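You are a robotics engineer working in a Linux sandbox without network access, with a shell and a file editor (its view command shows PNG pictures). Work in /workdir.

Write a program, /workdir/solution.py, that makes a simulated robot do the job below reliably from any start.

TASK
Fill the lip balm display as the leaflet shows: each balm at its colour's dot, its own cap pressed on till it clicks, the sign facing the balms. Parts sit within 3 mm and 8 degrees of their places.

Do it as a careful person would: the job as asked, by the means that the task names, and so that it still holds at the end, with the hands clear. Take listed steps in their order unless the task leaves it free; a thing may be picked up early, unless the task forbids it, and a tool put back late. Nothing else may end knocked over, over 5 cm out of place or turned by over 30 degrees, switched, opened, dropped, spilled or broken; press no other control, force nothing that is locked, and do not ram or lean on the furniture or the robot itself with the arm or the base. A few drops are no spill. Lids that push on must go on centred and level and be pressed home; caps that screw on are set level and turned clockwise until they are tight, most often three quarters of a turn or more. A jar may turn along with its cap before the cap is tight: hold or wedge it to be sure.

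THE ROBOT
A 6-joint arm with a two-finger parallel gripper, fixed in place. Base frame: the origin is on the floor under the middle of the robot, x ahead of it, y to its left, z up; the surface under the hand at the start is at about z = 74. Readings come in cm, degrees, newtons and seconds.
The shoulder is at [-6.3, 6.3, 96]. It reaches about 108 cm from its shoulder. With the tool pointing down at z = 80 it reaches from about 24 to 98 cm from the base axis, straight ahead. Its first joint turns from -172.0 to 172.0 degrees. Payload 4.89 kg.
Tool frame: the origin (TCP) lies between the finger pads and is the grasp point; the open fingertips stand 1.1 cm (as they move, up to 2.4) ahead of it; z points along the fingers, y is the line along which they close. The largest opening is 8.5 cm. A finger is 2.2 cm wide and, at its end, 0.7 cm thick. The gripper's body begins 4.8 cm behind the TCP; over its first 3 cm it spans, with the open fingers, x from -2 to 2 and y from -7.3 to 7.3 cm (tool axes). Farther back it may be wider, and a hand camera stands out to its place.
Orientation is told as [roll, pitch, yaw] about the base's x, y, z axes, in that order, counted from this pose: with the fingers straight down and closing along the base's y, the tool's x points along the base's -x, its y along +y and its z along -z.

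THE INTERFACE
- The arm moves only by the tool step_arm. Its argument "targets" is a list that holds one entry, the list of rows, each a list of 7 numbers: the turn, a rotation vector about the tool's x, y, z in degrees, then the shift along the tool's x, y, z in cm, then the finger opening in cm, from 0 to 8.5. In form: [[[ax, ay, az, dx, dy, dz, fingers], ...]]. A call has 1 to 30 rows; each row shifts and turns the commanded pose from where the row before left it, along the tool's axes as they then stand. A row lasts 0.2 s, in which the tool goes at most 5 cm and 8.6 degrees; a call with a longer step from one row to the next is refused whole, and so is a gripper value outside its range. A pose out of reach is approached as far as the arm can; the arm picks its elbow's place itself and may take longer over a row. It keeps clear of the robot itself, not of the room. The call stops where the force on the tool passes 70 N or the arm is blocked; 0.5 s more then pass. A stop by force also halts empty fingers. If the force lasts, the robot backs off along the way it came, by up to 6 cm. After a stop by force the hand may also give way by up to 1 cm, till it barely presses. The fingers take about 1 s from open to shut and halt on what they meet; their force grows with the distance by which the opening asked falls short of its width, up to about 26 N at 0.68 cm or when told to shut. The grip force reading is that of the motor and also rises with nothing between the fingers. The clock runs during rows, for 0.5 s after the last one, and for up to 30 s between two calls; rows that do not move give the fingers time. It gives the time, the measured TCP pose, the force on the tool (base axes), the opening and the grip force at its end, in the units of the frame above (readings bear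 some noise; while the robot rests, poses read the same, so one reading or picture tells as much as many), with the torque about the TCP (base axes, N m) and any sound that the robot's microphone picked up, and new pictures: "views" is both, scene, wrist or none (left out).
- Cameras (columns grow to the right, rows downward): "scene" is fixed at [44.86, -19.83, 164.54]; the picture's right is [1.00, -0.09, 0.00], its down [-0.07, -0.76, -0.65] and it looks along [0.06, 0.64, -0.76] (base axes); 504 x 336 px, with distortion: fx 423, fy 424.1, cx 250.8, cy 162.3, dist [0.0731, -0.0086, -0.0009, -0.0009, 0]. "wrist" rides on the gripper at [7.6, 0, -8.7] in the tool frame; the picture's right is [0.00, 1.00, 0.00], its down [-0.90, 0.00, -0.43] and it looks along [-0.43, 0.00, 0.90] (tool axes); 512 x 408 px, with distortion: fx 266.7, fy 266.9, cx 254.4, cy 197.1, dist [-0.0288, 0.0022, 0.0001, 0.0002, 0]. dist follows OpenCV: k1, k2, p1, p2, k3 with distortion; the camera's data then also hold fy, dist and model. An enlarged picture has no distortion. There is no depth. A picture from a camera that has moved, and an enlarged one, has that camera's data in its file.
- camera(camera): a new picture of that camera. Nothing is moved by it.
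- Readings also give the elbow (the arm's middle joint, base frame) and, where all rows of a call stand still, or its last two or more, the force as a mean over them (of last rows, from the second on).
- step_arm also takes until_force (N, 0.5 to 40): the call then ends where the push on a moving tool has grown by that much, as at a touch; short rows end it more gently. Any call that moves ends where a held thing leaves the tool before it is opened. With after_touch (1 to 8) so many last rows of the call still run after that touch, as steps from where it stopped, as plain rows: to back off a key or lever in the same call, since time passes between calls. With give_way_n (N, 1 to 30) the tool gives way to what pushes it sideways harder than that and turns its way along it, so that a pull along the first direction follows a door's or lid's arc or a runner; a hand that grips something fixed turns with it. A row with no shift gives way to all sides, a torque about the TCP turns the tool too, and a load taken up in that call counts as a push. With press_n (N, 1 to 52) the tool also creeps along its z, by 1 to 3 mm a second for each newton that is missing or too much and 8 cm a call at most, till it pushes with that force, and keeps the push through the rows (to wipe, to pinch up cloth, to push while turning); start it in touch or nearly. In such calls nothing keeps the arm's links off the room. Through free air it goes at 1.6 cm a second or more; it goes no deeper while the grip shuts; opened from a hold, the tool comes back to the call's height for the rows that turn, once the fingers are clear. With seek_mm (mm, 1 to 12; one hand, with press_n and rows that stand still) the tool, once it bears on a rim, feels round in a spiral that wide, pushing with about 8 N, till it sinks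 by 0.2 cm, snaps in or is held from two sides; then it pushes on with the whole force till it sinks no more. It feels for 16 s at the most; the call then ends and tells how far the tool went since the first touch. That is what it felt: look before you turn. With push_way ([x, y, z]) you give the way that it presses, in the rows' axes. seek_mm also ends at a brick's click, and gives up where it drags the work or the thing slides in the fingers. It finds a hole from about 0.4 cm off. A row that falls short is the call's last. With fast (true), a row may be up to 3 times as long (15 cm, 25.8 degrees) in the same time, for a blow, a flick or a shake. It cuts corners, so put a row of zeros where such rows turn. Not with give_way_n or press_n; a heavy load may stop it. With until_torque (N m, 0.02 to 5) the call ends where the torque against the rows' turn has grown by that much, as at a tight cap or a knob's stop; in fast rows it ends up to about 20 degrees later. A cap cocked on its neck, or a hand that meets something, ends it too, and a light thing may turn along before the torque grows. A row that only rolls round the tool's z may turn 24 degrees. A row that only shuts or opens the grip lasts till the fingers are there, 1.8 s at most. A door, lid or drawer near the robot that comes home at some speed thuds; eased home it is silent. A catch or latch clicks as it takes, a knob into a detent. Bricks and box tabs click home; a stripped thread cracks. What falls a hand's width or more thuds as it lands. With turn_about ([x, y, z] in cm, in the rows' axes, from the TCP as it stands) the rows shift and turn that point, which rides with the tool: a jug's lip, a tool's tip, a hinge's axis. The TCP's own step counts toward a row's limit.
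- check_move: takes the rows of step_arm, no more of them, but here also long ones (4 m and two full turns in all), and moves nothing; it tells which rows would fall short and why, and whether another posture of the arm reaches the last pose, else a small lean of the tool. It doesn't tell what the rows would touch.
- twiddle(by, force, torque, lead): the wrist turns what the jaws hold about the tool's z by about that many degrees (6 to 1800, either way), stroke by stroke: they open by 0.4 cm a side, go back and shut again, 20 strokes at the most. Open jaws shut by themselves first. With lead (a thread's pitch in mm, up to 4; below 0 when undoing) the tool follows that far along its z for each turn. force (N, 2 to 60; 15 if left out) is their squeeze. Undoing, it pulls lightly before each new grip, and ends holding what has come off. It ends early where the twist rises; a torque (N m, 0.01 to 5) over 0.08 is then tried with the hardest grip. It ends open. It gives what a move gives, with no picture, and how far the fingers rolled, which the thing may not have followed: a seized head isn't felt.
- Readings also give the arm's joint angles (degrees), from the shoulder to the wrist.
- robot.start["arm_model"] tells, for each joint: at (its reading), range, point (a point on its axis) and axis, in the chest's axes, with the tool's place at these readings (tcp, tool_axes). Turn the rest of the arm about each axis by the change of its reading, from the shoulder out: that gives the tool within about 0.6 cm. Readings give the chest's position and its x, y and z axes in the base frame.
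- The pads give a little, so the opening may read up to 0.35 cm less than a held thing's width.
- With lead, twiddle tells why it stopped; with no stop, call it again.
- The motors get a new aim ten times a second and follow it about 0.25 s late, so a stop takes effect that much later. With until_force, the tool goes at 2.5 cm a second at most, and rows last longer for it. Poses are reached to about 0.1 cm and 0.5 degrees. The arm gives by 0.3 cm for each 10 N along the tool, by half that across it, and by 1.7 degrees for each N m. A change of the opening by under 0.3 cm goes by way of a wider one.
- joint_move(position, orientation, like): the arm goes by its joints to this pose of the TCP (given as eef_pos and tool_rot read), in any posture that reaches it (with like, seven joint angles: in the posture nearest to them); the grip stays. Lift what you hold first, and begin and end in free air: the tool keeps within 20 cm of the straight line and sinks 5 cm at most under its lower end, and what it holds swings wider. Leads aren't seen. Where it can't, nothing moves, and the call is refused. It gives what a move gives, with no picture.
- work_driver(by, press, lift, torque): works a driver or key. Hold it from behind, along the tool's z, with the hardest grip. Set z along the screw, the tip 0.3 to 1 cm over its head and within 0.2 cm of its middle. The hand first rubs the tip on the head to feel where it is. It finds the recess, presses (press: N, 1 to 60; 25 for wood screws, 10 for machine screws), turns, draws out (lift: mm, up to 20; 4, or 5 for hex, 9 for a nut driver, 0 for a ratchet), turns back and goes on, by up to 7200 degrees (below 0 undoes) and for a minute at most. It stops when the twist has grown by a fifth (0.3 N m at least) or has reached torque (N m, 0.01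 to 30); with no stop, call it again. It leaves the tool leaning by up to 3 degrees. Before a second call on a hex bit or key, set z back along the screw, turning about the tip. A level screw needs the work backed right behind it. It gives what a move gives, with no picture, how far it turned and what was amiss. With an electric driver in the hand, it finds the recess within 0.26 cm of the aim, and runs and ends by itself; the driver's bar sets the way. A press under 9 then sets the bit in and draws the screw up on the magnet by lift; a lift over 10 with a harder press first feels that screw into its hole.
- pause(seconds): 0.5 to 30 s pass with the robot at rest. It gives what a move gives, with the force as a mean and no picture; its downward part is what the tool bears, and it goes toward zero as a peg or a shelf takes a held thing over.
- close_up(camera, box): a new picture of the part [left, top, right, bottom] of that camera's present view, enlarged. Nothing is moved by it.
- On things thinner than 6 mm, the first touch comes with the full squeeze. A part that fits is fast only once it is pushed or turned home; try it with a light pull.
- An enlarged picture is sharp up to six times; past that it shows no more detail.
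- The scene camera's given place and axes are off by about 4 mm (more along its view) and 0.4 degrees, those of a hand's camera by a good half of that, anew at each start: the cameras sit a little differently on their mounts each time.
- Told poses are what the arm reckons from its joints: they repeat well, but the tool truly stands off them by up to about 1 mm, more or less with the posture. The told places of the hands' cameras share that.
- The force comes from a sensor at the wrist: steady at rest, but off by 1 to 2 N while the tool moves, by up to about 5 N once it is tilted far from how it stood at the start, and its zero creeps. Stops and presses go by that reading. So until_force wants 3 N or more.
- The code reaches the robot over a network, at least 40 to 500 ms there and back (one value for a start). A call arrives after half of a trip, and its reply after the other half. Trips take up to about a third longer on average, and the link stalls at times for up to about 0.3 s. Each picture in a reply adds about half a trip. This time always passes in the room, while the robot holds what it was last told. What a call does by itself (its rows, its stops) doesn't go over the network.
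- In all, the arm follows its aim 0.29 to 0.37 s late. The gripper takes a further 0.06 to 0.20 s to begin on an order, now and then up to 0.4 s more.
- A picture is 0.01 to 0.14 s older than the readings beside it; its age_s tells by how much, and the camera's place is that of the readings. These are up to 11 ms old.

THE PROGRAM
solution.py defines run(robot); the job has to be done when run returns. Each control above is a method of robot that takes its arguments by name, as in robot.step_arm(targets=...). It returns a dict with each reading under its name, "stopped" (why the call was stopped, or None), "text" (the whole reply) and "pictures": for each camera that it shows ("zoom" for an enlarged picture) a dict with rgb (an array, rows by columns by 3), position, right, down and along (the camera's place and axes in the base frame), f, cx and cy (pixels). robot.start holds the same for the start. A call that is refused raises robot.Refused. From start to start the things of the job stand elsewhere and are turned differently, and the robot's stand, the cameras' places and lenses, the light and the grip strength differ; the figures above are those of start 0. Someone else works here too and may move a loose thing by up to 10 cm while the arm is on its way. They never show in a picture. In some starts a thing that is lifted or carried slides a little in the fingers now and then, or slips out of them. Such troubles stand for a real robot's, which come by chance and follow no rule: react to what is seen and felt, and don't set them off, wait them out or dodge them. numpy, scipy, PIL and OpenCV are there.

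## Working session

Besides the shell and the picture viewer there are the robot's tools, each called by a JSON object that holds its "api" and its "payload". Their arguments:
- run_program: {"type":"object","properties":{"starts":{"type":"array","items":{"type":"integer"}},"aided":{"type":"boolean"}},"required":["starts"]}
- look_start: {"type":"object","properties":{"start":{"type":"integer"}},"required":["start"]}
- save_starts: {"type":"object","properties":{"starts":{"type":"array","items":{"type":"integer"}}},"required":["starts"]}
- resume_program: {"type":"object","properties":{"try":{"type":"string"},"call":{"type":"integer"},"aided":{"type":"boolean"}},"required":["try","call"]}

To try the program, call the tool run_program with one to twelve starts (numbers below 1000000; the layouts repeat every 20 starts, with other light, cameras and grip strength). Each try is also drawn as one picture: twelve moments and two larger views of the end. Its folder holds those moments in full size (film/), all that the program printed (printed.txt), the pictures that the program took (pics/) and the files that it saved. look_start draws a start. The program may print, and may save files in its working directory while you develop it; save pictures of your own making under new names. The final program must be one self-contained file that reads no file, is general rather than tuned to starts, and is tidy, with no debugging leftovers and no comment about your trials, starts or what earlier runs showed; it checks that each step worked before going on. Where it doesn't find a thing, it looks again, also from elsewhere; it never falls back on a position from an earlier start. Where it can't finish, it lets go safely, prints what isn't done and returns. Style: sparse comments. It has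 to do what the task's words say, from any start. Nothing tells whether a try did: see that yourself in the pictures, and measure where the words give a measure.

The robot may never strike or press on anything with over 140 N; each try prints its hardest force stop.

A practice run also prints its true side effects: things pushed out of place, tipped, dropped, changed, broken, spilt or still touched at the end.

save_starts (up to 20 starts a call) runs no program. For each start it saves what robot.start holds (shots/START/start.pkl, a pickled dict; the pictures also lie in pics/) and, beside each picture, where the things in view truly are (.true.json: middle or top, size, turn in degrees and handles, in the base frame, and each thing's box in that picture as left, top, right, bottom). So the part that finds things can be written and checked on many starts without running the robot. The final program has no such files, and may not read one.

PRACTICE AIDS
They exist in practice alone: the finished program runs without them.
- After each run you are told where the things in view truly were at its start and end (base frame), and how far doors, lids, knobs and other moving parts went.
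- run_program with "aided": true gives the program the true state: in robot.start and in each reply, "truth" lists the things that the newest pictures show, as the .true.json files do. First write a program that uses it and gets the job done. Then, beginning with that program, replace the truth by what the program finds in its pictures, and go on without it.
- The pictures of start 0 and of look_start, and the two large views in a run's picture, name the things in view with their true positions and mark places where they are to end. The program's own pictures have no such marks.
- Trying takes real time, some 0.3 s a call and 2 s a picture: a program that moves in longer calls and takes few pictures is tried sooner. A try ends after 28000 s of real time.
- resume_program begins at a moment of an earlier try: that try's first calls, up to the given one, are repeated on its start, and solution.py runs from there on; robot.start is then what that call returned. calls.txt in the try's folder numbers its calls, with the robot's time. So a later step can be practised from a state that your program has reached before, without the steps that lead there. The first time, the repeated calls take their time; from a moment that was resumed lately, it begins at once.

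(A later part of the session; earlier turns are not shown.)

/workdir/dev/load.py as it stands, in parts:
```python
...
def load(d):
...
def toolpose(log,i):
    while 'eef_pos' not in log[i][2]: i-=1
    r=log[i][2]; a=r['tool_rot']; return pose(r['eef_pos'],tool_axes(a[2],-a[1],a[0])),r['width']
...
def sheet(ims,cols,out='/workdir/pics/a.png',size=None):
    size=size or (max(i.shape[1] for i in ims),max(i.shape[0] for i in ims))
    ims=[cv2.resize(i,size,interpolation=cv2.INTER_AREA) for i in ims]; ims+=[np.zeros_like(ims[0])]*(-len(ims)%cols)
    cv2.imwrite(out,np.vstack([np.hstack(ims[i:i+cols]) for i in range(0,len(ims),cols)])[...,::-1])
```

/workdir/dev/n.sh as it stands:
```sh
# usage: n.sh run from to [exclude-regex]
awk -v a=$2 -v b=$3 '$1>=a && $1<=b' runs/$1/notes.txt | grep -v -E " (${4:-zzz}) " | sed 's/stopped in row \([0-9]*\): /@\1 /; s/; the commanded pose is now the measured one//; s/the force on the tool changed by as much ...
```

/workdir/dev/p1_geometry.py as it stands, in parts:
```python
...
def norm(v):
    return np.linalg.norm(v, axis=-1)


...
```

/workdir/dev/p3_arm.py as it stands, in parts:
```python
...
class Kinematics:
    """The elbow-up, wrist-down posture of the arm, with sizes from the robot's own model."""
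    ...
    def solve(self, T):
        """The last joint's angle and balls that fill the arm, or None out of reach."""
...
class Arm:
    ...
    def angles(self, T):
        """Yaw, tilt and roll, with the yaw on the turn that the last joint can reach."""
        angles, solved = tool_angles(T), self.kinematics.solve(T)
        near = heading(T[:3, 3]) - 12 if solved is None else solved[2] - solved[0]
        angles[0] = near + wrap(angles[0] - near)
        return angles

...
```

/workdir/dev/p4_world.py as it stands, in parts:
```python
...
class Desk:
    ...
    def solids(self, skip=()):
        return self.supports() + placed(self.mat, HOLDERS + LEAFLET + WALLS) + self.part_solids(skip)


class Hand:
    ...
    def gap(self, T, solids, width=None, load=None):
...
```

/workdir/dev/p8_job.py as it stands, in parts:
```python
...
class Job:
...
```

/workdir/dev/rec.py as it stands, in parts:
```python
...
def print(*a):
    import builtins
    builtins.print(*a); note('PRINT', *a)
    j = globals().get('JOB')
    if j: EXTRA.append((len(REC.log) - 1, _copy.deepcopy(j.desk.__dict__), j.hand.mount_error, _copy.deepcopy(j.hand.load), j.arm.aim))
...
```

{"api": "run_program", "payload": {"starts": [24,30,32,35,36,37,25,28,33,38], "aided": true}}

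```text
start 24: the program crashed; ended at 3 s after 2 calls; force stops 0; side effects: none; picture: runs/012_start24/film.png
truly, at the start (base frame, cm): marble display block middle [49.5, 39.3, 76.1], turned -45.0 degrees; red lip balm middle [18.3, 67.5, 77.2], turned -150.0 degrees; orange lip balm middle [22.0, 58.6, 77.8], turned -18.0 degrees; yellow lip balm middle [39.3, 60.2, 77.8], turned -112.0 degrees; green lip balm middle [27.6, 47.0, 77.2], turned 78.0 degrees; blue lip balm middle [34.3, 58.8, 77.8], turned -45.0 degrees; purple lip balm middle [25.5, 56.2, 77.8], turned -24.0 degrees; header sign middle [71.4, 23.8, 79.6], turned -45.0 degrees; red balm cap middle [53.8, 23.3, 75.6], turned -119.0 degrees; orange balm cap middle [69.8, 10.1, 75.6], turned -144.0 degrees; yellow balm cap middle [57.6, 11.8, 75.0], turned -103.0 degrees; green balm cap middle [75.6, 11.0, 75.6], turned -54.0 degrees; blue balm cap middle [39.3, 26.2, 75.0], turned 156.0 degrees; purple balm cap middle [66.6, 13.9, 75.6], turned 10.0 degrees; lip balm kit board middle [49.9, 39.7, 75.8], turned -45.0 degrees; lip balm leaflet middle [56.5, 53.7, 89.0], turned -45.0 degrees
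truly, at the end (base frame, cm): marble display block middle [49.5, 39.3, 76.1], turned -45.0 degrees; red lip balm middle [18.3, 67.5, 77.2], turned -150.0 degrees; orange lip balm middle [22.0, 58.6, 77.8], turned -18.0 degrees; yellow lip balm middle [39.3, 60.2, 77.8], turned -112.0 degrees; green lip balm middle [27.6, 47.0, 77.2], turned 78.0 degrees; blue lip balm middle [34.3, 58.8, 77.8], turned -45.0 degrees; purple lip balm middle [25.5, 56.2, 77.8], turned -24.0 degrees; header sign middle [71.4, 23.8, 79.6], turned -45.0 degrees; red balm cap middle [53.8, 23.3, 75.6], turned -119.0 degrees; orange balm cap middle [69.8, 10.1, 75.6], turned -144.0 degrees; yellow balm cap middle [57.6, 11.8, 75.0], turned -103.0 degrees; green balm cap middle [75.6, 11.0, 75.6], turned -54.0 degrees; blue balm cap middle [39.3, 26.2, 75.0], turned 156.0 degrees; purple balm cap middle [66.6, 13.9, 75.6], turned 10.0 degrees; lip balm kit board middle [49.9, 39.7, 75.8], turned -45.0 degrees; lip balm leaflet middle [56.5, 53.7, 89.0], turned -45.0 degrees
WALL 25 s, calls 3 (5 s), pictures 1 (2 s)
Traceback (most recent call last):
  File "solution.py", line 1723, in run
    try: _run(r)
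         ~~~~^^^
  File "solution.py", line 1700, in run
    checked = job.work()
  File "solution.py", line 1676, in work
    if not any(self.attempt(self.get_bearings) for _ in range(3)):
           ~~~^^^^^^^^^^^^^^^^^^^^^^^^^^^^^^^^^^^^^^^^^^^^^^^^^^^
  File "solution.py", line 1676, in <genexpr>
    if not any(self.attempt(self.get_bearings) for _ in range(3)):
               ~~~~~~~~~~~~^^^^^^^^^^^^^^^^^^^
  File "solution.py", line 1648, in attempt
    step(*arguments)
    ~~~~^^^^^^^^^^^^
  File "solution.py", line 1659, in get_bearings
    eyes.refit_mat(views)
    ~~~~~~~~~~~~~~^^^^^^^
  File "solution.py", line 1244, in refit_mat
    place, yaw, score = fit_mat(views, self.desk.on_mat(0, 0, MAT_HEIGHT), heading(self.desk.mat[:3, 0]), 4, 4)
                        ~~~~~~~^^^^^^^^^^^^^^^^^^^^^^^^^^^^^^^^^^^^^^^^^^^^^^^^^^^^^^^^^^^^^^^^^^^^^^^^^^^^^^^^
  File "solution.py", line 495, in fit_mat
    tries.append((scores.max(), *shifts[scores.argmax(), 0], a))
                  ^^^^^^^^^^
AttributeError: 'int' object has no attribute 'max'

start 30: the program crashed; ended at 942 s after 410 calls; force stops 0; side effects: lb cherry cap is still touched; picture: runs/012_start30/film.png
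truly, at the start (base frame, cm): marble display block middle [53.0, 49.9, 76.1], turned -45.0 degrees; red lip balm middle [32.9, 74.3, 77.8], turned -45.0 degrees; orange lip balm middle [22.5, 73.8, 77.8], turned 97.0 degrees; yellow lip balm middle [40.6, 70.1, 77.8], turned 154.0 degrees; green lip balm middle [36.6, 59.0, 77.8], turned 79.0 degrees; blue lip balm middle [39.6, 74.2, 77.8], turned -68.0 degrees; purple lip balm middle [31.5, 68.0, 77.8], turned -45.0 degrees; header sign middle [75.0, 34.4, 79.6], turned -45.0 degrees; red balm cap middle [68.0, 33.4, 75.6], turned 68.0 degrees; orange balm cap middle [68.3, 17.7, 75.0], turned -35.0 degrees; yellow balm cap middle [66.4, 27.5, 75.6], turned -130.0 degrees; green balm cap middle [82.0, 18.9, 75.0], turned -110.0 degrees; blue balm cap middle [54.5, 35.1, 75.0], turned 15.0 degrees; purple balm cap middle [70.4, 26.9, 75.6], turned 19.0 degrees
truly, at the end (base frame, cm): marble display block middle [52.8, 49.8, 76.1], turned -46.0 degrees; red lip balm middle [44.1, 54.3, 78.4], turned -31.0 degrees; orange lip balm middle [48.1, 53.7, 79.0], turned 113.0 degrees; yellow lip balm middle [50.9, 50.8, 79.0], turned -174.0 degrees; green lip balm middle [53.7, 47.9, 79.0], turned 124.0 degrees; blue lip balm middle [56.5, 44.9, 79.0], turned -18.0 degrees; purple lip balm middle [59.1, 42.1, 79.0], turned -2.0 degrees; header sign middle [74.9, 34.4, 79.6], turned -45.0 degrees; red balm cap middle [45.1, 56.4, 84.4], turned 104.0 degrees; orange balm cap middle [48.1, 53.7, 81.7], turned -35.0 degrees; yellow balm cap middle [50.9, 50.8, 81.7], turned -131.0 degrees; green balm cap middle [53.7, 47.9, 81.7], turned -109.0 degrees; blue balm cap middle [56.5, 44.9, 81.7], turned -15.0 degrees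; purple balm cap middle [59.1, 42.1, 81.7], turned 17.0 degrees; lip balm kit board middle [53.4, 50.3, 75.8], turned -45.0 degrees; lip balm leaflet middle [63.4, 60.3, 89.0], turned -45.0 degrees
setback: the blue balm is not in its place
setback: the red cap does not go home
setback: the red cap does not go home
setback: the orange cap does not go home
setback: the yellow cap does not go home
setback: the green cap does not go home
setback: the red balm is not in its place
WALL 1432 s, calls 411 (1345 s), pictures 99 (163 s)
Traceback (most recent call last):
  File "solution.py", line 1723, in run
    try: _run(r)
         ~~~~^^^
  File "solution.py", line 1700, in run
    checked = job.work()
  File "solution.py", line 1686, in work
    self.attempt(self.advance, part)
    ~~~~~~~~~~~~^^^^^^^^^^^^^^^^^^^^
  File "solution.py", line 1648, in attempt
    step(*arguments)
    ~~~~^^^^^^^^^^^^
  File "solution.py", line 1614, in advance
    seat = self.line_up(part) if self.misses[part] < 2 or part == SIGN else None
           ~~~~~~~~~~~~^^^^^^
  File "solution.py", line 1759, in _bad_line_up
    seat=_line_up(self,part); m=_mode()
  File "solution.py", line 1555, in line_up
    hovers = (shifted(T, rise * desk.block[:3, 2]) for T in self.planner.fittings(*hand.load))
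                                                            ~~~~~~~~~~~~~~~~~~~~~^^^^^^^^^^^^
  File "solution.py", line 1136, in fittings
    kind, goal = part[0], self.desk.block @ self.desk.home(part)
                                            ~~~~~~~~~~~~~~^^^^^^
  File "solution.py", line 659, in home
    return self.fitted['balm', colour] @ pose(NECK_FOOT * Z)
           ~~~~~~~~~~~^^^^^^^^^^^^^^^^
KeyError: ('balm', 'red')

start 32: the program ran to its end; ended at 892 s after 496 calls; force stops 0; side effects: none; picture: runs/012_start32/film.png
truly, at the start (base frame, cm): marble display block middle [53.3, 38.3, 76.1], turned -108.0 degrees; red lip balm middle [46.0, 69.5, 77.8], turned 132.0 degrees; orange lip balm middle [33.9, 74.7, 77.2], turned 22.0 degrees; yellow lip balm middle [49.8, 57.4, 77.8], turned -45.0 degrees; green lip balm middle [42.3, 51.4, 77.8], turned 50.0 degrees; blue lip balm middle [44.9, 62.3, 77.8], turned -45.0 degrees; purple lip balm middle [32.9, 55.7, 77.2], turned -170.0 degrees; header sign middle [82.0, 27.3, 79.6], turned -45.0 degrees; red balm cap middle [62.8, 14.5, 75.0], turned 89.0 degrees; orange balm cap middle [88.5, 11.8, 75.0], turned 90.0 degrees; yellow balm cap middle [75.9, 23.4, 75.6], turned -127.0 degrees; green balm cap middle [86.6, 1.1, 75.0], turned 155.0 degrees; blue balm cap middle [68.2, 24.7, 75.6], turned -5.0 degrees; purple balm cap middle [81.2, 20.2, 75.6], turned -177.0 degrees; lip balm kit board middle [60.4, 43.2, 75.8], turned -45.0 degrees
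truly, at the end (base frame, cm): marble display block middle [53.3, 38.4, 76.1], turned -108.0 degrees; red lip balm middle [55.7, 48.1, 79.0], turned 123.0 degrees; orange lip balm middle [54.5, 44.4, 79.0], turned 19.0 degrees; yellow lip balm middle [53.2, 40.6, 79.0], turned -48.0 degrees; green lip balm middle [51.9, 36.7, 79.0], turned 47.0 degrees; blue lip balm middle [50.7, 32.9, 79.0], turned -48.0 degrees; purple lip balm middle [49.4, 29.1, 79.0], turned -173.0 degrees; header sign middle [56.0, 37.4, 80.8], turned -108.0 degrees; red balm cap middle [55.7, 48.1, 81.7], turned 87.0 degrees; orange balm cap middle [54.5, 44.4, 81.7], turned 122.0 degrees; yellow balm cap middle [53.2, 40.6, 81.7], turned -115.0 degrees; green balm cap middle [51.9, 36.7, 81.7], turned -164.0 degrees; blue balm cap middle [50.7, 32.9, 81.7], turned 13.0 degrees; purple balm cap middle [49.4, 29.1, 81.7], turned -38.0 degrees; lip balm kit board middle [60.4, 43.2, 75.8], turned -45.0 degrees; lip balm leaflet middle [70.4, 53.2, 89.0], turned -45.0 degrees
setback: injected drop
setback: injected drop
setback: stopped in row 12: the held thing left the tool
setback: injected drop
the display is filled
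WALL 1256 s, calls 497 (1126 s), pictures 124 (152 s)

start 35: the program ran to its end; ended at 1334 s after 644 calls; force stops 0; side effects: none; picture: runs/012_start35/film.png
truly, at the start (base frame, cm): marble display block middle [46.3, 51.7, 76.1], turned -29.0 degrees; red lip balm middle [30.0, 82.2, 77.8], turned 163.0 degrees; orange lip balm middle [11.5, 57.4, 77.2], turned -116.0 degrees; yellow lip balm middle [39.2, 68.0, 77.8], turned -45.0 degrees; green lip balm middle [27.7, 46.8, 77.2], turned -87.0 degrees; blue lip balm middle [39.2, 74.7, 77.8], turned 44.0 degrees; purple lip balm middle [25.7, 66.7, 77.8], turned -44.0 degrees; header sign middle [71.4, 37.9, 79.6], turned -45.0 degrees; red balm cap middle [61.0, 36.3, 75.6], turned 9.0 degrees; orange balm cap middle [53.1, 25.6, 75.0], turned -83.0 degrees; yellow balm cap middle [64.3, 34.2, 75.6], turned -117.0 degrees; green balm cap middle [83.8, 23.0, 75.0], turned 167.0 degrees; blue balm cap middle [55.9, 36.0, 75.6], turned 73.0 degrees; purple balm cap middle [66.2, 28.8, 75.6], turned -90.0 degrees; lip balm leaflet middle [59.0, 65.1, 89.0], turned -45.0 degrees; lip balm kit board middle [49.9, 53.8, 75.8], turned -45.0 degrees
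truly, at the end (base frame, cm): marble display block middle [46.4, 51.7, 76.1], turned -29.0 degrees; red lip balm middle [37.2, 55.8, 79.0], turned -172.0 degrees; orange lip balm middle [40.7, 53.9, 79.0], turned -85.0 degrees; yellow lip balm middle [44.2, 51.9, 79.0], turned -44.0 degrees; green lip balm middle [47.7, 49.9, 79.0], turned -130.0 degrees; blue lip balm middle [51.3, 48.1, 79.0], turned 93.0 degrees; purple lip balm middle [60.7, 55.1, 75.4], turned 59.0 degrees; header sign middle [47.8, 54.2, 80.8], turned -29.0 degrees; red balm cap middle [37.2, 55.8, 81.7], turned -36.0 degrees; orange balm cap middle [53.1, 25.6, 75.0], turned -83.0 degrees; yellow balm cap middle [44.2, 51.9, 81.7], turned -74.0 degrees; green balm cap middle [47.7, 49.9, 81.7], turned 126.0 degrees; blue balm cap middle [51.3, 48.1, 81.7], turned 74.0 degrees; purple balm cap middle [66.2, 28.8, 75.6], turned -90.0 degrees; lip balm leaflet middle [59.0, 65.1, 89.0], turned -45.0 degrees; lip balm kit board middle [49.9, 53.8, 75.8], turned -45.0 degrees
setback: injected drop
setback: injected drop
setback: the orange balm is not where it was
setback: the orange balm is not where it was
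setback: injected drop
setback: no way to take the purple balm
setback: no way to take the purple balm
setback: the orange balm is not where it was
setback: the orange balm is not where it was
setback: the orange balm is not where it was
setback: no way to take the purple balm
setback: no way to take the purple balm
setback: no way to take the purple balm
setback: the orange balm is not where it was
setback: the orange balm is not where it was
setback: the orange balm is not where it was
setback: no way to take the purple balm
setback: no way to take the purple balm
setback: no way to take the purple balm
setback: the orange balm is not where it was
setback: no way to take the purple balm
setback: injected drop
setback: injected drop
setback: injected drop
not in place: orange balm, purple balm, orange cap, purple cap
the job is not done, or could not be checked
WALL 1784 s, calls 645 (1513 s), pictures 182 (216 s)

start 36: the program ran to its end; ended at 1184 s after 638 calls; force stops 0; side effects: none; picture: runs/012_start36/film.png
truly, at the start (base frame, cm): marble display block middle [45.4, 35.7, 76.0], turned 53.0 degrees; red lip balm middle [36.4, 71.5, 77.8], turned 109.0 degrees; orange lip balm middle [23.8, 60.5, 77.8], turned 163.0 degrees; yellow lip balm middle [52.2, 53.3, 77.8], turned 96.0 degrees; green lip balm middle [32.0, 47.1, 74.8], turned 139.0 degrees; blue lip balm middle [44.6, 63.3, 77.8], turned -19.0 degrees; purple lip balm middle [35.0, 57.3, 77.8], turned -45.0 degrees; header sign middle [78.5, 23.8, 79.6], turned -45.0 degrees; red balm cap middle [67.2, 19.3, 75.6], turned -67.0 degrees; orange balm cap middle [76.9, 12.6, 75.6], turned -45.0 degrees; yellow balm cap middle [61.3, 10.9, 75.0], turned 102.0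 degrees; green balm cap middle [74.8, 7.2, 74.9], turned -48.0 degrees; blue balm cap middle [57.2, 29.1, 75.6], turned 173.0 degrees; purple balm cap middle [65.7, 5.9, 75.0], turned -56.0 degrees
truly, at the end (base frame, cm): marble display block middle [45.4, 35.6, 76.0], turned 53.0 degrees; red lip balm middle [39.9, 27.1, 78.5], turned 26.0 degrees; orange lip balm middle [42.3, 30.4, 78.7], turned 156.0 degrees; yellow lip balm middle [44.7, 33.5, 78.9], turned 90.0 degrees; green lip balm middle [47.2, 36.7, 79.0], turned -58.0 degrees; blue lip balm middle [49.6, 39.9, 79.2], turned -26.0 degrees; purple lip balm middle [52.1, 43.0, 79.4], turned -52.0 degrees; header sign middle [42.9, 37.2, 80.7], turned 53.0 degrees; red balm cap middle [39.9, 27.0, 81.2], turned -59.0 degrees; orange balm cap middle [42.2, 30.3, 81.4], turned -38.0 degrees; yellow balm cap middle [55.0, 27.3, 75.3], turned -143.0 degrees; green balm cap middle [47.1, 36.6, 81.7], turned -94.0 degrees; blue balm cap middle [49.5, 39.8, 81.9], turned -180.0 degrees; purple balm cap middle [52.0, 42.9, 82.1], turned -59.0 degrees; lip balm kit board middle [56.9, 39.7, 75.8], turned -45.0 degrees; lip balm leaflet middle [66.9, 49.7, 89.0], turned -45.0 degrees
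setback: injected drop
setback: injected drop
setback: stopped in row 13: the force on the tool changed by as much as was asked
setback: injected drop
setback: the yellow cap is not where it was
setback: the yellow cap does not look the same twice
setback: injected drop
setback: injected drop
setback: the yellow cap is not where it was
setback: no way to take the yellow cap
setback: no way to take the yellow cap
setback: no way to take the yellow cap
setback: no way to take the yellow cap
setback: no way to take the yellow cap
setback: no way to take the yellow cap
not in place: yellow cap
the job is not done, or could not be checked
WALL 1554 s, calls 639 (1384 s), pictures 158 (192 s)

start 37: the program ran to its end; ended at 1940 s after 897 calls; force stops 0; side effects: lb berry on the floor; picture: runs/012_start37/film.png
truly, at the start (base frame, cm): marble display block middle [44.4, 44.6, 76.1], turned 179.0 degrees; red lip balm middle [36.3, 78.7, 77.8], turned -69.0 degrees; orange lip balm middle [20.0, 78.6, 74.8], turned -134.0 degrees; yellow lip balm middle [46.9, 63.3, 77.8], turned 44.0 degrees; green lip balm middle [33.5, 55.9, 77.2], turned -52.0 degrees; blue lip balm middle [39.5, 72.9, 77.8], turned -89.0 degrees; purple lip balm middle [23.7, 62.7, 74.8], turned 136.0 degrees; header sign middle [75.0, 34.4, 79.6], turned -45.0 degrees; red balm cap middle [67.5, 33.3, 75.6], turned -36.0 degrees; orange balm cap middle [73.4, 23.2, 75.6], turned -45.0 degrees; yellow balm cap middle [63.3, 19.1, 75.0], turned -50.0 degrees; green balm cap middle [78.0, 20.2, 75.6], turned -112.0 degrees; blue balm cap middle [56.8, 25.1, 75.0], turned 31.0 degrees; purple balm cap middle [67.8, 20.8, 74.9], turned 139.0 degrees; lip balm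 kit board middle [53.4, 50.3, 75.8], turned -45.0 degrees; lip balm leaflet middle [63.4, 60.3, 89.0], turned -45.0 degrees
truly, at the end (base frame, cm): marble display block middle [44.4, 44.5, 76.1], turned 179.0 degrees; red lip balm middle [54.3, 45.2, 79.3], turned -70.0 degrees; orange lip balm middle [50.4, 45.2, 79.2], turned 62.0 degrees; yellow lip balm middle [46.3, 45.2, 79.0], turned 43.0 degrees; green lip balm middle [42.4, 45.3, 78.9], turned -70.0 degrees; purple lip balm middle [34.3, 45.4, 78.6], turned 22.0 degrees; header sign middle [44.2, 41.2, 80.6], turned 179.0 degrees; red balm cap middle [54.2, 45.1, 82.0], turned -41.0 degrees; orange balm cap middle [50.3, 45.1, 81.9], turned -89.0 degrees; yellow balm cap middle [45.0, 43.4, 78.4], turned -39.0 degrees; green balm cap middle [42.3, 45.2, 81.6], turned -113.0 degrees; blue balm cap middle [56.8, 25.1, 75.0], turned 31.0 degrees; purple balm cap middle [34.2, 45.3, 81.4], turned 68.0 degrees; lip balm kit board middle [53.4, 50.3, 75.8], turned -45.0 degrees; lip balm leaflet middle [63.4, 60.3, 89.0], turned -45.0 degrees
setback: injected drop
setback: the green balm does not go home
setback: the green balm does not go home
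setback: injected drop
setback: the blue balm is not to be seen
setback: the blue balm is not to be seen
setback: injected drop
setback: injected drop
setback: the blue balm is not to be seen
setback: the blue balm is not to be seen
setback: the blue balm is not to be seen
setback: the blue balm is not to be seen
setback: the blue balm is not to be seen
setback: the blue balm is not to be seen
setback: the blue balm is not to be seen
setback: injected drop
setback: injected drop
setback: injected drop
setback: no way to take the yellow cap
setback: no way to take the yellow cap
setback: injected drop
setback: no way to take the yellow cap
setback: no way to take the yellow cap
setback: no way to take the yellow cap
setback: no way to take the yellow cap
setback: no way to take the yellow cap
setback: no way to take the yellow cap
setback: no way to take the yellow cap
not in place: blue balm, yellow cap, blue cap
the job is not done, or could not be checked
WALL 2682 s, calls 898 (2102 s), pictures 256 (290 s)

start 25: the program crashed; ended at 753 s after 434 calls; force stops 0; side effects: lb berry cap is still touched; picture: runs/012_start25/film.png
truly, at the start (base frame, cm): marble display block middle [52.0, 51.3, 76.1], turned -137.0 degrees; red lip balm middle [29.8, 87.4, 77.2], turned 51.0 degrees; orange lip balm middle [21.1, 77.9, 77.2], turned 90.0 degrees; yellow lip balm middle [49.7, 70.5, 77.8], turned -172.0 degrees; green lip balm middle [34.9, 64.0, 77.8], turned 7.0 degrees; blue lip balm middle [43.3, 75.0, 77.8], turned -64.0 degrees; purple lip balm middle [28.4, 70.7, 77.8], turned 152.0 degrees; header sign middle [78.5, 37.9, 79.6], turned -45.0 degrees; red balm cap middle [64.6, 31.0, 74.9], turned -42.0 degrees; orange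 balm cap middle [72.5, 23.7, 74.9], turned 136.0 degrees; yellow balm cap middle [69.9, 30.5, 75.6], turned -160.0 degrees; green balm cap middle [76.5, 22.1, 75.6], turned -66.0 degrees; blue balm cap middle [64.1, 36.7, 75.6], turned -33.0 degrees; purple balm cap middle [60.5, 29.6, 75.0], turned -104.0 degrees; lip balm kit board middle [56.9, 53.8, 75.8], turned -45.0 degrees; lip balm leaflet middle [66.9, 63.8, 89.0], turned -45.0 degrees
truly, at the end (base frame, cm): marble display block middle [52.1, 51.4, 76.1], turned -137.0 degrees; red lip balm middle [58.8, 58.8, 79.0], turned 49.0 degrees; orange lip balm middle [56.0, 56.0, 79.0], turned 87.0 degrees; yellow lip balm middle [53.0, 53.4, 79.0], turned -175.0 degrees; green lip balm middle [50.1, 50.6, 79.0], turned 5.0 degrees; blue lip balm middle [47.0, 48.0, 81.5], turned -7.0 degrees; purple lip balm middle [44.2, 45.2, 79.0], turned 150.0 degrees; header sign middle [54.0, 49.2, 80.8], turned -137.0 degrees; red balm cap middle [58.8, 58.8, 81.7], turned -15.0 degrees; orange balm cap middle [56.0, 56.0, 81.7], turned 38.0 degrees; yellow balm cap middle [53.0, 53.4, 81.7], turned -163.0 degrees; green balm cap middle [50.1, 50.6, 81.7], turned -67.0 degrees; blue balm cap middle [47.1, 48.0, 84.2], turned 23.0 degrees; purple balm cap middle [44.2, 45.2, 81.7], turned -106.0 degrees; lip balm kit board middle [56.9, 53.8, 75.8], turned -45.0 degrees; lip balm leaflet middle [67.0, 63.9, 89.0], turned -45.0 degrees
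setback: the blue cap is not in its place
setback: the blue cap will not line up
setback: the blue balm is not in its place
WALL 1100 s, calls 435 (998 s), pictures 117 (151 s)
Traceback (most recent call last):
  File "solution.py", line 1723, in run
    try: _run(r)
         ~~~~^^^
  File "solution.py", line 1700, in run
    checked = job.work()
  File "solution.py", line 1686, in work
    self.attempt(self.advance, part)
    ~~~~~~~~~~~~^^^^^^^^^^^^^^^^^^^^
  File "solution.py", line 1648, in attempt
    step(*arguments)
    ~~~~^^^^^^^^^^^^
  File "solution.py", line 1614, in advance
    seat = self.line_up(part) if self.misses[part] < 2 or part == SIGN else None
           ~~~~~~~~~~~~^^^^^^
  File "solution.py", line 1759, in _bad_line_up
    seat=_line_up(self,part); m=_mode()
  File "solution.py", line 1555, in line_up
    hovers = (shifted(T, rise * desk.block[:3, 2]) for T in self.planner.fittings(*hand.load))
                                                            ~~~~~~~~~~~~~~~~~~~~~^^^^^^^^^^^^
  File "solution.py", line 1136, in fittings
    kind, goal = part[0], self.desk.block @ self.desk.home(part)
                                            ~~~~~~~~~~~~~~^^^^^^
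  File "solution.py", line 659, in home
    return self.fitted['balm', colour] @ pose(NECK_FOOT * Z)
           ~~~~~~~~~~~^^^^^^^^^^^^^^^^
KeyError: ('balm', 'blue')

start 28: the program ran to its end; ended at 743 s after 366 calls; force stops 0; side effects: none; picture: runs/012_start28/film.png
truly, at the start (base frame, cm): marble display block middle [66.3, 36.8, 76.1], turned -147.0 degrees; red lip balm middle [43.1, 74.7, 77.8], turned -174.0 degrees; orange lip balm middle [33.5, 62.1, 77.2], turned 5.0 degrees; yellow lip balm middle [59.8, 55.5, 77.8], turned -68.0 degrees; green lip balm middle [47.2, 55.8, 77.8], turned -110.0 degrees; blue lip balm middle [48.1, 62.0, 77.8], turned 131.0 degrees; purple lip balm middle [36.4, 57.0, 74.8], turned 132.0 degrees; header sign middle [89.1, 27.3, 79.6], turned -45.0 degrees; red balm cap middle [75.8, 26.9, 75.6], turned 23.0 degrees; orange balm cap middle [82.8, 13.3, 75.0], turned -77.0 degrees; yellow balm cap middle [76.6, 19.5, 75.0], turned -19.0 degrees; green balm cap middle [79.0, 7.4, 75.0], turned -59.0 degrees; blue balm cap middle [71.6, 25.1, 75.0], turned -21.0 degrees; purple balm cap middle [81.7, 18.0, 75.6], turned 146.0 degrees
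truly, at the end (base frame, cm): marble display block middle [66.3, 36.8, 76.1], turned -147.0 degrees; red lip balm middle [74.3, 43.0, 79.0], turned -170.0 degrees; orange lip balm middle [70.9, 40.8, 79.0], turned 9.0 degrees; yellow lip balm middle [67.5, 38.6, 79.0], turned -64.0 degrees; green lip balm middle [64.2, 36.4, 79.0], turned -105.0 degrees; blue lip balm middle [60.9, 34.1, 79.0], turned 135.0 degrees; purple lip balm middle [57.5, 32.0, 79.0], turned 144.0 degrees; header sign middle [67.9, 34.3, 80.8], turned -147.0 degrees; red balm cap middle [74.3, 43.0, 81.7], turned 27.0 degrees; orange balm cap middle [70.9, 40.8, 81.7], turned -74.0 degrees; yellow balm cap middle [67.5, 38.6, 81.7], turned -16.0 degrees; green balm cap middle [64.2, 36.4, 81.7], turned -56.0 degrees; blue balm cap middle [60.9, 34.1, 81.7], turned -17.0 degrees; purple balm cap middle [57.5, 32.0, 81.7], turned 150.0 degrees; lip balm leaflet middle [77.5, 53.2, 89.0], turned -45.0 degrees; lip balm kit board middle [67.5, 43.2, 75.8], turned -45.0 degrees
the display is filled
WALL 1053 s, calls 367 (962 s), pictures 88 (145 s)

start 33: the program crashed; ended at 3 s after 2 calls; force stops 0; side effects: none; picture: runs/012_start33/film.png
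truly, at the start (base frame, cm): marble display block middle [42.6, 38.2, 76.1], turned -116.0 degrees; red lip balm middle [28.9, 71.2, 77.8], turned 76.0 degrees; orange lip balm middle [16.5, 61.0, 77.8], turned -92.0 degrees; yellow lip balm middle [35.0, 54.5, 77.8], turned -124.0 degrees; green lip balm middle [32.0, 48.6, 77.8], turned -120.0 degrees; blue lip balm middle [35.9, 65.1, 77.8], turned -51.0 degrees; purple lip balm middle [27.9, 57.3, 77.8], turned -45.0 degrees; header sign middle [71.4, 23.8, 79.6], turned -45.0 degrees; red balm cap middle [57.0, 20.2, 75.6], turned 94.0 degrees; orange balm cap middle [53.4, 4.9, 75.0], turned -87.0 degrees; yellow balm cap middle [47.5, 7.5, 75.0], turned 11.0 degrees; green balm cap middle [76.7, 6.9, 75.0], turned 75.0 degrees; blue balm cap middle [43.3, 22.7, 75.0], turned 20.0 degrees; purple balm cap middle [63.9, 13.3, 75.6], turned -79.0 degrees; lip balm kit board middle [49.9, 39.7, 75.8], turned -45.0 degrees; lip balm leaflet middle [59.9, 49.7, 89.0], turned -45.0 degrees
truly, at the end (base frame, cm): marble display block middle [42.6, 38.2, 76.1], turned -116.0 degrees; red lip balm middle [28.9, 71.2, 77.8], turned 76.0 degrees; orange lip balm middle [16.5, 61.0, 77.8], turned -92.0 degrees; yellow lip balm middle [35.0, 54.5, 77.8], turned -124.0 degrees; green lip balm middle [32.0, 48.6, 77.8], turned -120.0 degrees; blue lip balm middle [35.9, 65.1, 77.8], turned -51.0 degrees; purple lip balm middle [27.9, 57.3, 77.8], turned -45.0 degrees; header sign middle [71.4, 23.8, 79.6], turned -45.0 degrees; red balm cap middle [57.0, 20.2, 75.6], turned 94.0 degrees; orange balm cap middle [53.4, 4.9, 75.0], turned -87.0 degrees; yellow balm cap middle [47.5, 7.5, 75.0], turned 11.0 degrees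; green balm cap middle [76.7, 6.9, 75.0], turned 75.0 degrees; blue balm cap middle [43.3, 22.7, 75.0], turned 20.0 degrees; purple balm cap middle [63.9, 13.3, 75.6], turned -79.0 degrees; lip balm kit board middle [49.9, 39.7, 75.8], turned -45.0 degrees; lip balm leaflet middle [59.9, 49.7, 89.0], turned -45.0 degrees
WALL 23 s, calls 3 (5 s), pictures 1 (2 s)
Traceback (most recent call last):
  File "solution.py", line 1723, in run
    try: _run(r)
         ~~~~^^^
  File "solution.py", line 1700, in run
    checked = job.work()
  File "solution.py", line 1676, in work
    if not any(self.attempt(self.get_bearings) for _ in range(3)):
           ~~~^^^^^^^^^^^^^^^^^^^^^^^^^^^^^^^^^^^^^^^^^^^^^^^^^^^
  File "solution.py", line 1676, in <genexpr>
    if not any(self.attempt(self.get_bearings) for _ in range(3)):
               ~~~~~~~~~~~~^^^^^^^^^^^^^^^^^^^
  File "solution.py", line 1648, in attempt
    step(*arguments)
    ~~~~^^^^^^^^^^^^
  File "solution.py", line 1659, in get_bearings
    eyes.refit_mat(views)
    ~~~~~~~~~~~~~~^^^^^^^
  File "solution.py", line 1244, in refit_mat
    place, yaw, score = fit_mat(views, self.desk.on_mat(0, 0, MAT_HEIGHT), heading(self.desk.mat[:3, 0]), 4, 4)
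                        ~~~~~~~^^^^^^^^^^^^^^^^^^^^^^^^^^^^^^^^^^^^^^^^^^^^^^^^^^^^^^^^^^^^^^^^^^^^^^^^^^^^^^^^
  File "solution.py", line 495, in fit_mat
    tries.append((scores.max(), *shifts[scores.argmax(), 0], a))
                  ^^^^^^^^^^
AttributeError: 'int' object has no attribute 'max'

start 38: the program ran to its end; ended at 971 s after 500 calls; force stops 0; side effects: none; picture: runs/012_start38/film.png
truly, at the start (base frame, cm): marble display block middle [60.1, 49.9, 76.1], turned -45.0 degrees; red lip balm middle [39.8, 78.0, 77.8], turned 163.0 degrees; orange lip balm middle [23.8, 73.7, 77.2], turned 58.0 degrees; yellow lip balm middle [49.9, 64.4, 77.8], turned -45.0 degrees; green lip balm middle [35.2, 58.2, 74.8], turned 135.0 degrees; blue lip balm middle [45.5, 72.4, 77.8], turned -19.0 degrees; purple lip balm middle [32.0, 61.5, 74.8], turned -45.0 degrees; header sign middle [82.0, 34.4, 79.6], turned -45.0 degrees; red balm cap middle [67.7, 28.2, 75.0], turned -132.0 degrees; orange balm cap middle [83.7, 18.4, 75.6], turned 111.0 degrees; yellow balm cap middle [69.0, 18.1, 75.0], turned 137.0 degrees; green balm cap middle [96.6, 14.8, 75.0], turned -67.0 degrees; blue balm cap middle [62.6, 33.1, 75.0], turned -166.0 degrees; purple balm cap middle [75.1, 21.0, 74.9], turned -41.0 degrees; lip balm kit board middle [60.5, 50.3, 75.8], turned -45.0 degrees
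truly, at the end (base frame, cm): marble display block middle [60.1, 49.9, 76.1], turned -45.0 degrees; red lip balm middle [52.5, 56.4, 79.0], turned 163.0 degrees; orange lip balm middle [55.3, 53.6, 79.0], turned 139.0 degrees; yellow lip balm middle [58.2, 50.8, 79.0], turned -45.0 degrees; green lip balm middle [60.9, 48.0, 79.0], turned -169.0 degrees; blue lip balm middle [63.8, 45.0, 79.0], turned -18.0 degrees; purple lip balm middle [66.6, 42.2, 79.0], turned 57.0 degrees; header sign middle [62.1, 52.0, 80.8], turned -45.0 degrees; red balm cap middle [52.5, 56.4, 81.7], turned -102.0 degrees; orange balm cap middle [55.3, 53.6, 81.7], turned 98.0 degrees; yellow balm cap middle [58.2, 50.8, 81.7], turned 122.0 degrees; green balm cap middle [60.9, 48.0, 81.7], turned -66.0 degrees; blue balm cap middle [63.8, 45.0, 81.7], turned -166.0 degrees; purple balm cap middle [66.6, 42.2, 81.7], turned -139.0 degrees; lip balm leaflet middle [70.5, 60.3, 89.0], turned -45.0 degrees; lip balm kit board middle [60.5, 50.3, 75.8], turned -45.0 degrees
setback: stopped in row 3: the held thing left the tool
setback: stopped in row 1: the held thing left the tool
the display is filled
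WALL 1304 s, calls 501 (1172 s), pictures 116 (165 s)
```

```bash
cd /workdir; cat runs/012_start24/notes.txt runs/012_start33/notes.txt | cut -c1-100; grep -h " mat " runs/012_*/notes.txt | grep -v again | cut -c1-60 | paste - -; grep -n PRINT runs/012_start25/notes.txt | head -3; n=$(grep PRINT runs/012_start25/notes.txt | head -1 | cut -d' ' -f1); sh dev/n.sh 012_start25 $((n-22)) $((n+1)) | tail -32
```

```text
2 t3 mat [49.61 39.34] -44.99 1.07 0.48
2 t3 PRINT WALL 25 s, calls 3 (5 s), pictures 1 (2 s)
2 t3 mat [49.67 40.12] -45.42 0.62 0.25
2 t3 PRINT WALL 23 s, calls 3 (5 s), pictures 1 (2 s)
2 t3 mat [49.61 39.34] -44.99 1.07 0.48	2 t3 mat [56.64 53.18] -45.44 0.50 0.45
2 t4 mat [66.69 43.22] -44.60 0.44 0.34	2 t2 mat [53.36 49.97] -44.99 1.16 0.37
2 t3 mat [59.93 43.09] -45.41 0.65 0.38	2 t3 mat [49.67 40.12] -45.42 0.62 0.25
2 t2 mat [49.82 53.67] -45.25 1.13 0.48	2 t4 mat [56.38 39.23] -45.00 1.01 0.51
2 t3 mat [53.05 50.08] -44.51 0.80 0.48	2 t3 mat [59.93 49.90] -45.02 0.58 0.40
239:390 t707 PRINT setback: the blue cap is not in its place
258:420 t743 PRINT setback: the blue cap will not line up
268:433 t751 PRINT setback: the blue balm is not in its place
368 t668 feel False [-0.05 -0.14 0.03] [0.80 -0.30 0.60]
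369 t670 gripped 0.39 [-0.17 -0.72 0.98]
370 t670 load 1.00 26 0.01 [-0.00 0.02 0.01] [-0.02 -0.00 -0.15]
375 t680 load 1.00 26 0.00 [0.00 -0.02 -0.01] [0.07 -0.00 0.09]
376 t680 block 0.97 110 [-0.01 0.01 0.02]
376 t680 line up 0.56 0.02 -0.02 -0.08
378 t682 load 1.00 26 0.00 [-0.00 -0.01 0.03] [0.03 -0.00 0.03]
379 t682 block 0.91 125 [0.02 -0.01 0.01]
379 t682 line up 0.40 0.03 -0.02 -0.07
381 t685 feel False [-0.04 0.05 0.06] [0.80 -0.20 0.70]
382 t690 feel False [-0.01 0.04 0.08] [1.10 -0.10 0.00]
383 t693 feel True [-0.05 0.03 -0.66] [1.30 -0.40 0.40]
383 t693 seated -0.04 [1.30 -0.40 0.40] ()
390 t707 block 0.96 362 [-0.03 0.02 0.02]
390 t707 fitted (balm red) 0.78 0.06 [-0.01 -0.01 0.00] 0.73
390 t707 fitted (balm orange) 0.57 0.09 [-0.02 0.00 0.00] 1.20
390 t707 fitted (balm yellow) 0.65 0.07 [-0.01 -0.01 -0.00] 0.93
390 t707 fitted (balm green) 0.61 0.04 [-0.01 -0.00 0.00] 0.59
390 t707 fitted (balm blue) 0.65 0.14 [-0.01 -0.02 -0.00] 2.03
390 t707 fitted (balm purple) 0.61 0.05 [-0.00 -0.00 0.00] 0.87
390 t707 fitted (cap yellow) 0.66 0.04 [0.01 0.02 -0.03] 0.89
390 t707 fitted (cap green) 0.82 0.04 [0.04 -0.03 -0.02] 1.18
390 t707 fitted (cap blue) 0.73 0.30 [0.21 0.18 -0.04] 1.35
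390 t707 PRINT setback: the blue cap is not in its place
```

```bash
cd /workdir && cat > dev/t12.py <<'EOF'
exec(open('/workdir/dev/load.py').read())
np.set_printoptions(precision=2,suppress=True,linewidth=200)
def note(*a): print('  note',*[np.round(x,2) if isinstance(x,(float,np.ndarray)) else x for x in a])
class R: pass
def job_at(d,k):
    log,ex=load('runs/'+d); i,dd,err,ld,aim=ex[k]
    r=R(); r.start=log[0][2]; job=Job(r); job.desk.__dict__.update(dd); job.hand.mount_error=err; job.hand.load=ld; job.arm.aim=aim
    j=i
    while 'eef_pos' not in log[j][2]: j-=1
    job.arm.reading=log[j][2]; job.arm.opening=log[j][1]['targets'][0][-1][6]
    return job,log,i
def true_of(log,i,name):
    for j in range(i,-1,-1):
        for t in log[j][2].get('truth') or []:
            if name in t['name'] and log[j][2]['pictures']: return j,t['centre'],t['yaw'],t['tilt']
EOF
python3 - <<'EOF'
exec(open('/workdir/dev/t12.py').read())
job,log,i=job_at('012_start24',0)
print(job.arm.aim[:3,3],job.arm.angles(job.arm.aim),job.arm.kinematics.solve(job.arm.aim) is None, job.hand.gap(job.arm.aim,job.desk.solids()))
w=job.arm.aim[:3,3]-job.arm.kinematics.hand*job.arm.aim[:3,2]; print(w,job.arm.kinematics.base,job.arm.kinematics.hand,norm((w-job.arm.kinematics.base)[:2]),job.arm.reading['joint angles'])
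import re
for d in sorted(glob.glob('runs/00[89]_*')+glob.glob('runs/012_*')):
    log,ex=pickle.load(open(d+'/log.pkl','rb'))
    for i,(n,kw,r,dt) in enumerate(log):
        if 'held thing' in str(r.get('stopped')):
            j=i
            while not (log[j][0]=='step_arm' and len(log[j][1]['targets'][0])==1 and log[j][1]['targets'][0][0][6]==0): j-=1
            P,_=toolpose(log,j); T,_=toolpose(log,i)
            print(d[5:],i,'since grip %.1f s'%(r['t']-log[j][2]['t']),'moved',(T-P)[:3,3],'width',r['width'],r.get('heard'))
EOF
```

```text
Traceback (most recent call last):
  File "<stdin>", line 2, in <module>
  File "<string>", line 6, in job_at
IndexError: list index out of range
```

```bash
cd /workdir && python3 - <<'EOF'
exec(open('/workdir/dev/t12.py').read())
log,ex=load('runs/012_start24'); k=Kinematics(log[0][2]); T,_=toolpose(log,1)
w=T[:3,3]-k.hand*T[:3,2]; print(T[:3,3],k.solve(T) is None,w,k.base,k.hand,norm((w-k.base)[:2]),log[1][2]['joint angles'])
for d in sorted(glob.glob('runs/00[89]_*')+glob.glob('runs/012_*')):
    log,ex=pickle.load(open(d+'/log.pkl','rb'))
    for i,(n,kw,r,dt) in enumerate(log):
        if 'held thing' in str(r.get('stopped')):
            j=i
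            while not (log[j][0]=='step_arm' and len(log[j][1]['targets'][0])==1 and log[j][1]['targets'][0][0][6]==0): j-=1
            P,_=toolpose(log,j); T,_=toolpose(log,i)
            print(d[5:],i,'since grip %.1f s'%(r['t']-log[j][2]['t']),'moved',(T-P)[:3,3],'width',r['width'],r.get('heard'))
EOF
```

```text
[ 31.88  27.35 104.98] True [ 22.17  18.97 125.51] [ 5.99  0.   96.02] 24.21000099334692 24.92958830336957 [17.0, -37.3, 0.0, 141.0, 133.5, 77.6, -20.5]
008_start0 193 since grip 16.0 s moved [ 1.83 -7.44 11.19] width 0.0 None
008_start11 167 since grip 8.7 s moved [-1.81 -3.   12.14] width 0.0 thud
009_start20 268 since grip 4.9 s moved [-0.14  0.01 12.11] width 0.0 None
009_start26 126 since grip 3.6 s moved [0.02 0.02 4.46] width 0.0 None
009_start29 316 since grip 7.6 s moved [-27.56  25.16  11.16] width 0.0 thud
012_start32 383 since grip 6.8 s moved [-29.68   8.26  11.38] width 0.0 thud
012_start38 61 since grip 6.0 s moved [-0.03 -0.01  9.13] width 0.0 None
012_start38 62 since grip 6.9 s moved [-0.03 -0.01  9.13] width 0.0 None
012_start38 264 since grip 8.6 s moved [ 30.23 -20.09   8.98] width 0.0 None
```

```bash
cd /workdir && grep -E "PRINT|INJECT" runs/012_start35/notes.txt | head -9 | cut -c1-110; grep -E "PRINT|INJECT" runs/012_start36/notes.txt | head -16| cut -c1-110;  grep -E "PRINT|INJECT" runs/012_start37/notes.txt | grep -v "not to be" | head -19| cut -c1-110; grep -B7 "does not go home" runs/012_start37/notes.txt | cut -c1-150
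```

```text
38 t81 INJECT drop (balm red) [36.14 55.93 86.82]
40 t84 PRINT setback: injected drop
107 t220 INJECT drop (balm orange) [41.30 53.91 86.53]
109 t223 PRINT setback: injected drop
121 t252 PRINT setback: the orange balm is not where it was
132 t281 PRINT setback: the orange balm is not where it was
219 t433 INJECT drop (balm purple) [55.12 46.17 83.90]
221 t436 PRINT setback: injected drop
233 t464 PRINT setback: no way to take the purple balm
35 t80 INJECT drop (balm red) [37.98 51.10 88.24]
37 t82 PRINT setback: injected drop
287 t533 INJECT drop (cap orange) [68.96 16.42 89.09]
289 t536 PRINT setback: injected drop
308 t577 PRINT setback: stopped in row 13: the force on the tool changed by as much as was asked
322 t602 INJECT drop (cap yellow) [52.75 18.55 86.11]
324 t606 PRINT setback: injected drop
342 t643 PRINT setback: the yellow cap is not where it was
369 t693 PRINT setback: the yellow cap does not look the same twice
407 t757 INJECT drop (cap purple) [60.86 18.77 88.65]
409 t760 PRINT setback: injected drop
503 t941 INJECT drop (cap green) [57.11 19.00 85.84]
505 t944 PRINT setback: injected drop
572 t1060 PRINT setback: the yellow cap is not where it was
599 t1113 PRINT setback: no way to take the yellow cap
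601 t1116 PRINT setback: no way to take the yellow cap
86 t149 INJECT drop (balm green) [39.87 47.84 85.70]
88 t152 PRINT setback: injected drop
96 t169 PRINT setback: the green balm does not go home
104 t194 PRINT setback: the green balm does not go home
123 t226 INJECT drop (balm blue) [38.83 58.87 88.19]
125 t228 PRINT setback: injected drop
214 t501 INJECT drop (balm orange) [24.07 61.89 88.15]
216 t504 PRINT setback: injected drop
284 t654 INJECT drop (balm purple) [32.05 47.78 88.09]
286 t656 PRINT setback: injected drop
589 t1386 INJECT drop (cap red) [49.29 42.07 86.42]
591 t1389 PRINT setback: injected drop
638 t1468 INJECT drop (cap orange) [46.80 42.28 85.96]
640 t1471 PRINT setback: injected drop
688 t1552 INJECT drop (cap yellow) [43.70 41.87 85.78]
690 t1555 PRINT setback: injected drop
700 t1572 PRINT setback: no way to take the yellow cap
701 t1574 PRINT setback: no way to take the yellow cap
763 t1682 INJECT drop (cap purple) [37.10 39.70 85.64]
88 t152 PRINT setback: injected drop
91 t155 load 0.06 52 -0.00 [-0.05 -0.03 -0.81] [0.01 -0.02 0.00]
92 t155 block 0.86 242 [0.03 0.00 -0.02]
92 t155 line up 0.67 -0.35 -0.10 0.62
94 t157 feel True [-0.08 0.14 -1.45] [-0.50 -0.10 6.20]
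95 t167 sought 1.95 stopped in row 3: it sank and bears again, or is held from two sides; the commanded pose is now the measured one [0.32 -0.27 -0.00
95 t167 seated 1.95 [-0.59 0.46 7.16] ()
96 t169 PRINT setback: the green balm does not go home
99 t171 load 0.17 47 -0.01 [0.00 0.08 -0.06] [-0.07 0.05 -0.00]
100 t171 block 0.93 238 [-0.01 -0.00 0.01]
100 t171 line up 0.37 -0.15 -0.20 0.49
102 t174 feel True [0.01 0.07 -1.88] [1.10 1.00 2.70]
103 t191 sought 3.85 chest axes: [[1.0, 0.0, 0.0001], [0.0, 1.0, 0.0001], [-0.0001, -0.0001, 1.0]] [-0.07 0.47 0.02]
103 t191 seated 3.85 [-0.01 0.84 8.01] ()
104 t194 PRINT setback: the green balm does not go home
```

```bash
cd /workdir && python3 - <<'EOF'
exec(open('/workdir/dev/t12.py').read())
ims=[]
for r,idx,nm in ((35,(120,),'orange lip'),(35,(232,),'purple lip'),(36,(341,366,598),'yellow balm cap'),(37,(699,),'yellow balm cap')):
    log,ex=load(f'runs/012_start{r}')
    for i in idx:
        while not log[i][2]['pictures']: i-=1
        print(r,i,true_of(log,i,nm))
        im=list(log[i][2]['pictures'].values())[0]['rgb'].copy(); cv2.putText(im,f'{r}:{i}',(5,20),0,.7,(0,255,255),2); ims.append(im)
sheet(ims,3,size=(480,382))
EOF
sh dev/n.sh 012_start35 110 121; sh dev/n.sh 012_start35 222 233;  sh dev/n.sh 012_start36 325 369 'block|ends'; sh dev/n.sh 012_start37 691 700
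```

```text
35 119 (119, [39.5, 54.7, 79.7], -90.0, 33)
35 231 (231, [60.7, 55.1, 75.4], 59.0, 90)
36 338 (338, [55.1, 27.3, 75.3], -143.0, 157)
36 365 (365, [55.1, 27.3, 75.3], -143.0, 157)
36 595 (595, [55.0, 27.3, 75.3], -143.0, 158)
37 699 (699, [45.1, 43.4, 78.4], -38.0, 87)
116 t235 block 0.95 693 [0.05 -0.02 -0.04]
116 t235 survey 3 ()
119 t248 ends 1.13
119 t248 examined (balm orange) False None [40.38 55.53 78.45] [0.14 0.99 0.00]
121 t252 PRINT setback: the orange balm is not where it was
228 t448 block 0.92 598 [0.04 -0.05 -0.04]
228 t448 survey 3 ()
231 t460 ends 2.56
231 t460 examined (balm purple) True False [60.74 55.28 75.29] [-0.85 0.53 -0.02]
233 t464 ends 2.35
233 t464 examined (balm purple) True False [60.72 55.18 75.42] [-0.85 0.53 -0.01]
233 t464 PRINT setback: no way to take the purple balm
333 t620 survey 4 (purple cap)
336 t629 examined (cap yellow) True None [55.31 27.30 75.31] [-0.75 0.65 0.10]
338 t634 examined (cap yellow) True False [55.05 27.26 75.33] [-0.40 0.91 0.14]
338 t634 grasp (cap yellow) [23.56 -0.00 0.00] 3.60
342 t643 PRINT setback: the yellow cap is not where it was
351 t657 survey 4 ()
354 t666 examined (cap yellow) True None [55.39 27.41 75.03] [-0.68 0.73 0.11]
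356 t672 examined (cap yellow) True False [55.07 27.22 75.31] [-0.38 0.92 0.13]
356 t672 grasp (cap yellow) [22.52 -0.00 0.00] 3.60
360 t680 examined (cap yellow) False True [55.02 27.06 75.06] [0.00 0.00 -1.00]
360 t680 grasp (cap yellow) [60.00 45.00 0.00] 3.30
365 t688 examined (cap yellow) True False [55.33 27.68 75.04] [-0.36 -0.93 -0.11]
365 t688 grasp (cap yellow) [69.02 45.00 0.00] 3.30
367 t690 examined (cap yellow) True None [55.21 27.42 75.26] [-0.28 -0.96 0.06]
367 t690 grasp (cap yellow) [73.73 45.00 0.00] 3.30
369 t693 examined (cap yellow) True None [55.18 27.37 75.28] [-0.18 -0.98 0.03]
369 t693 PRINT setback: the yellow cap does not look the same twice
699 t1568 block 0.98 649 [0.01 0.01 -0.03]
699 t1568 survey 4 (blue balm)
700 t1572 PRINT setback: no way to take the yellow cap
```

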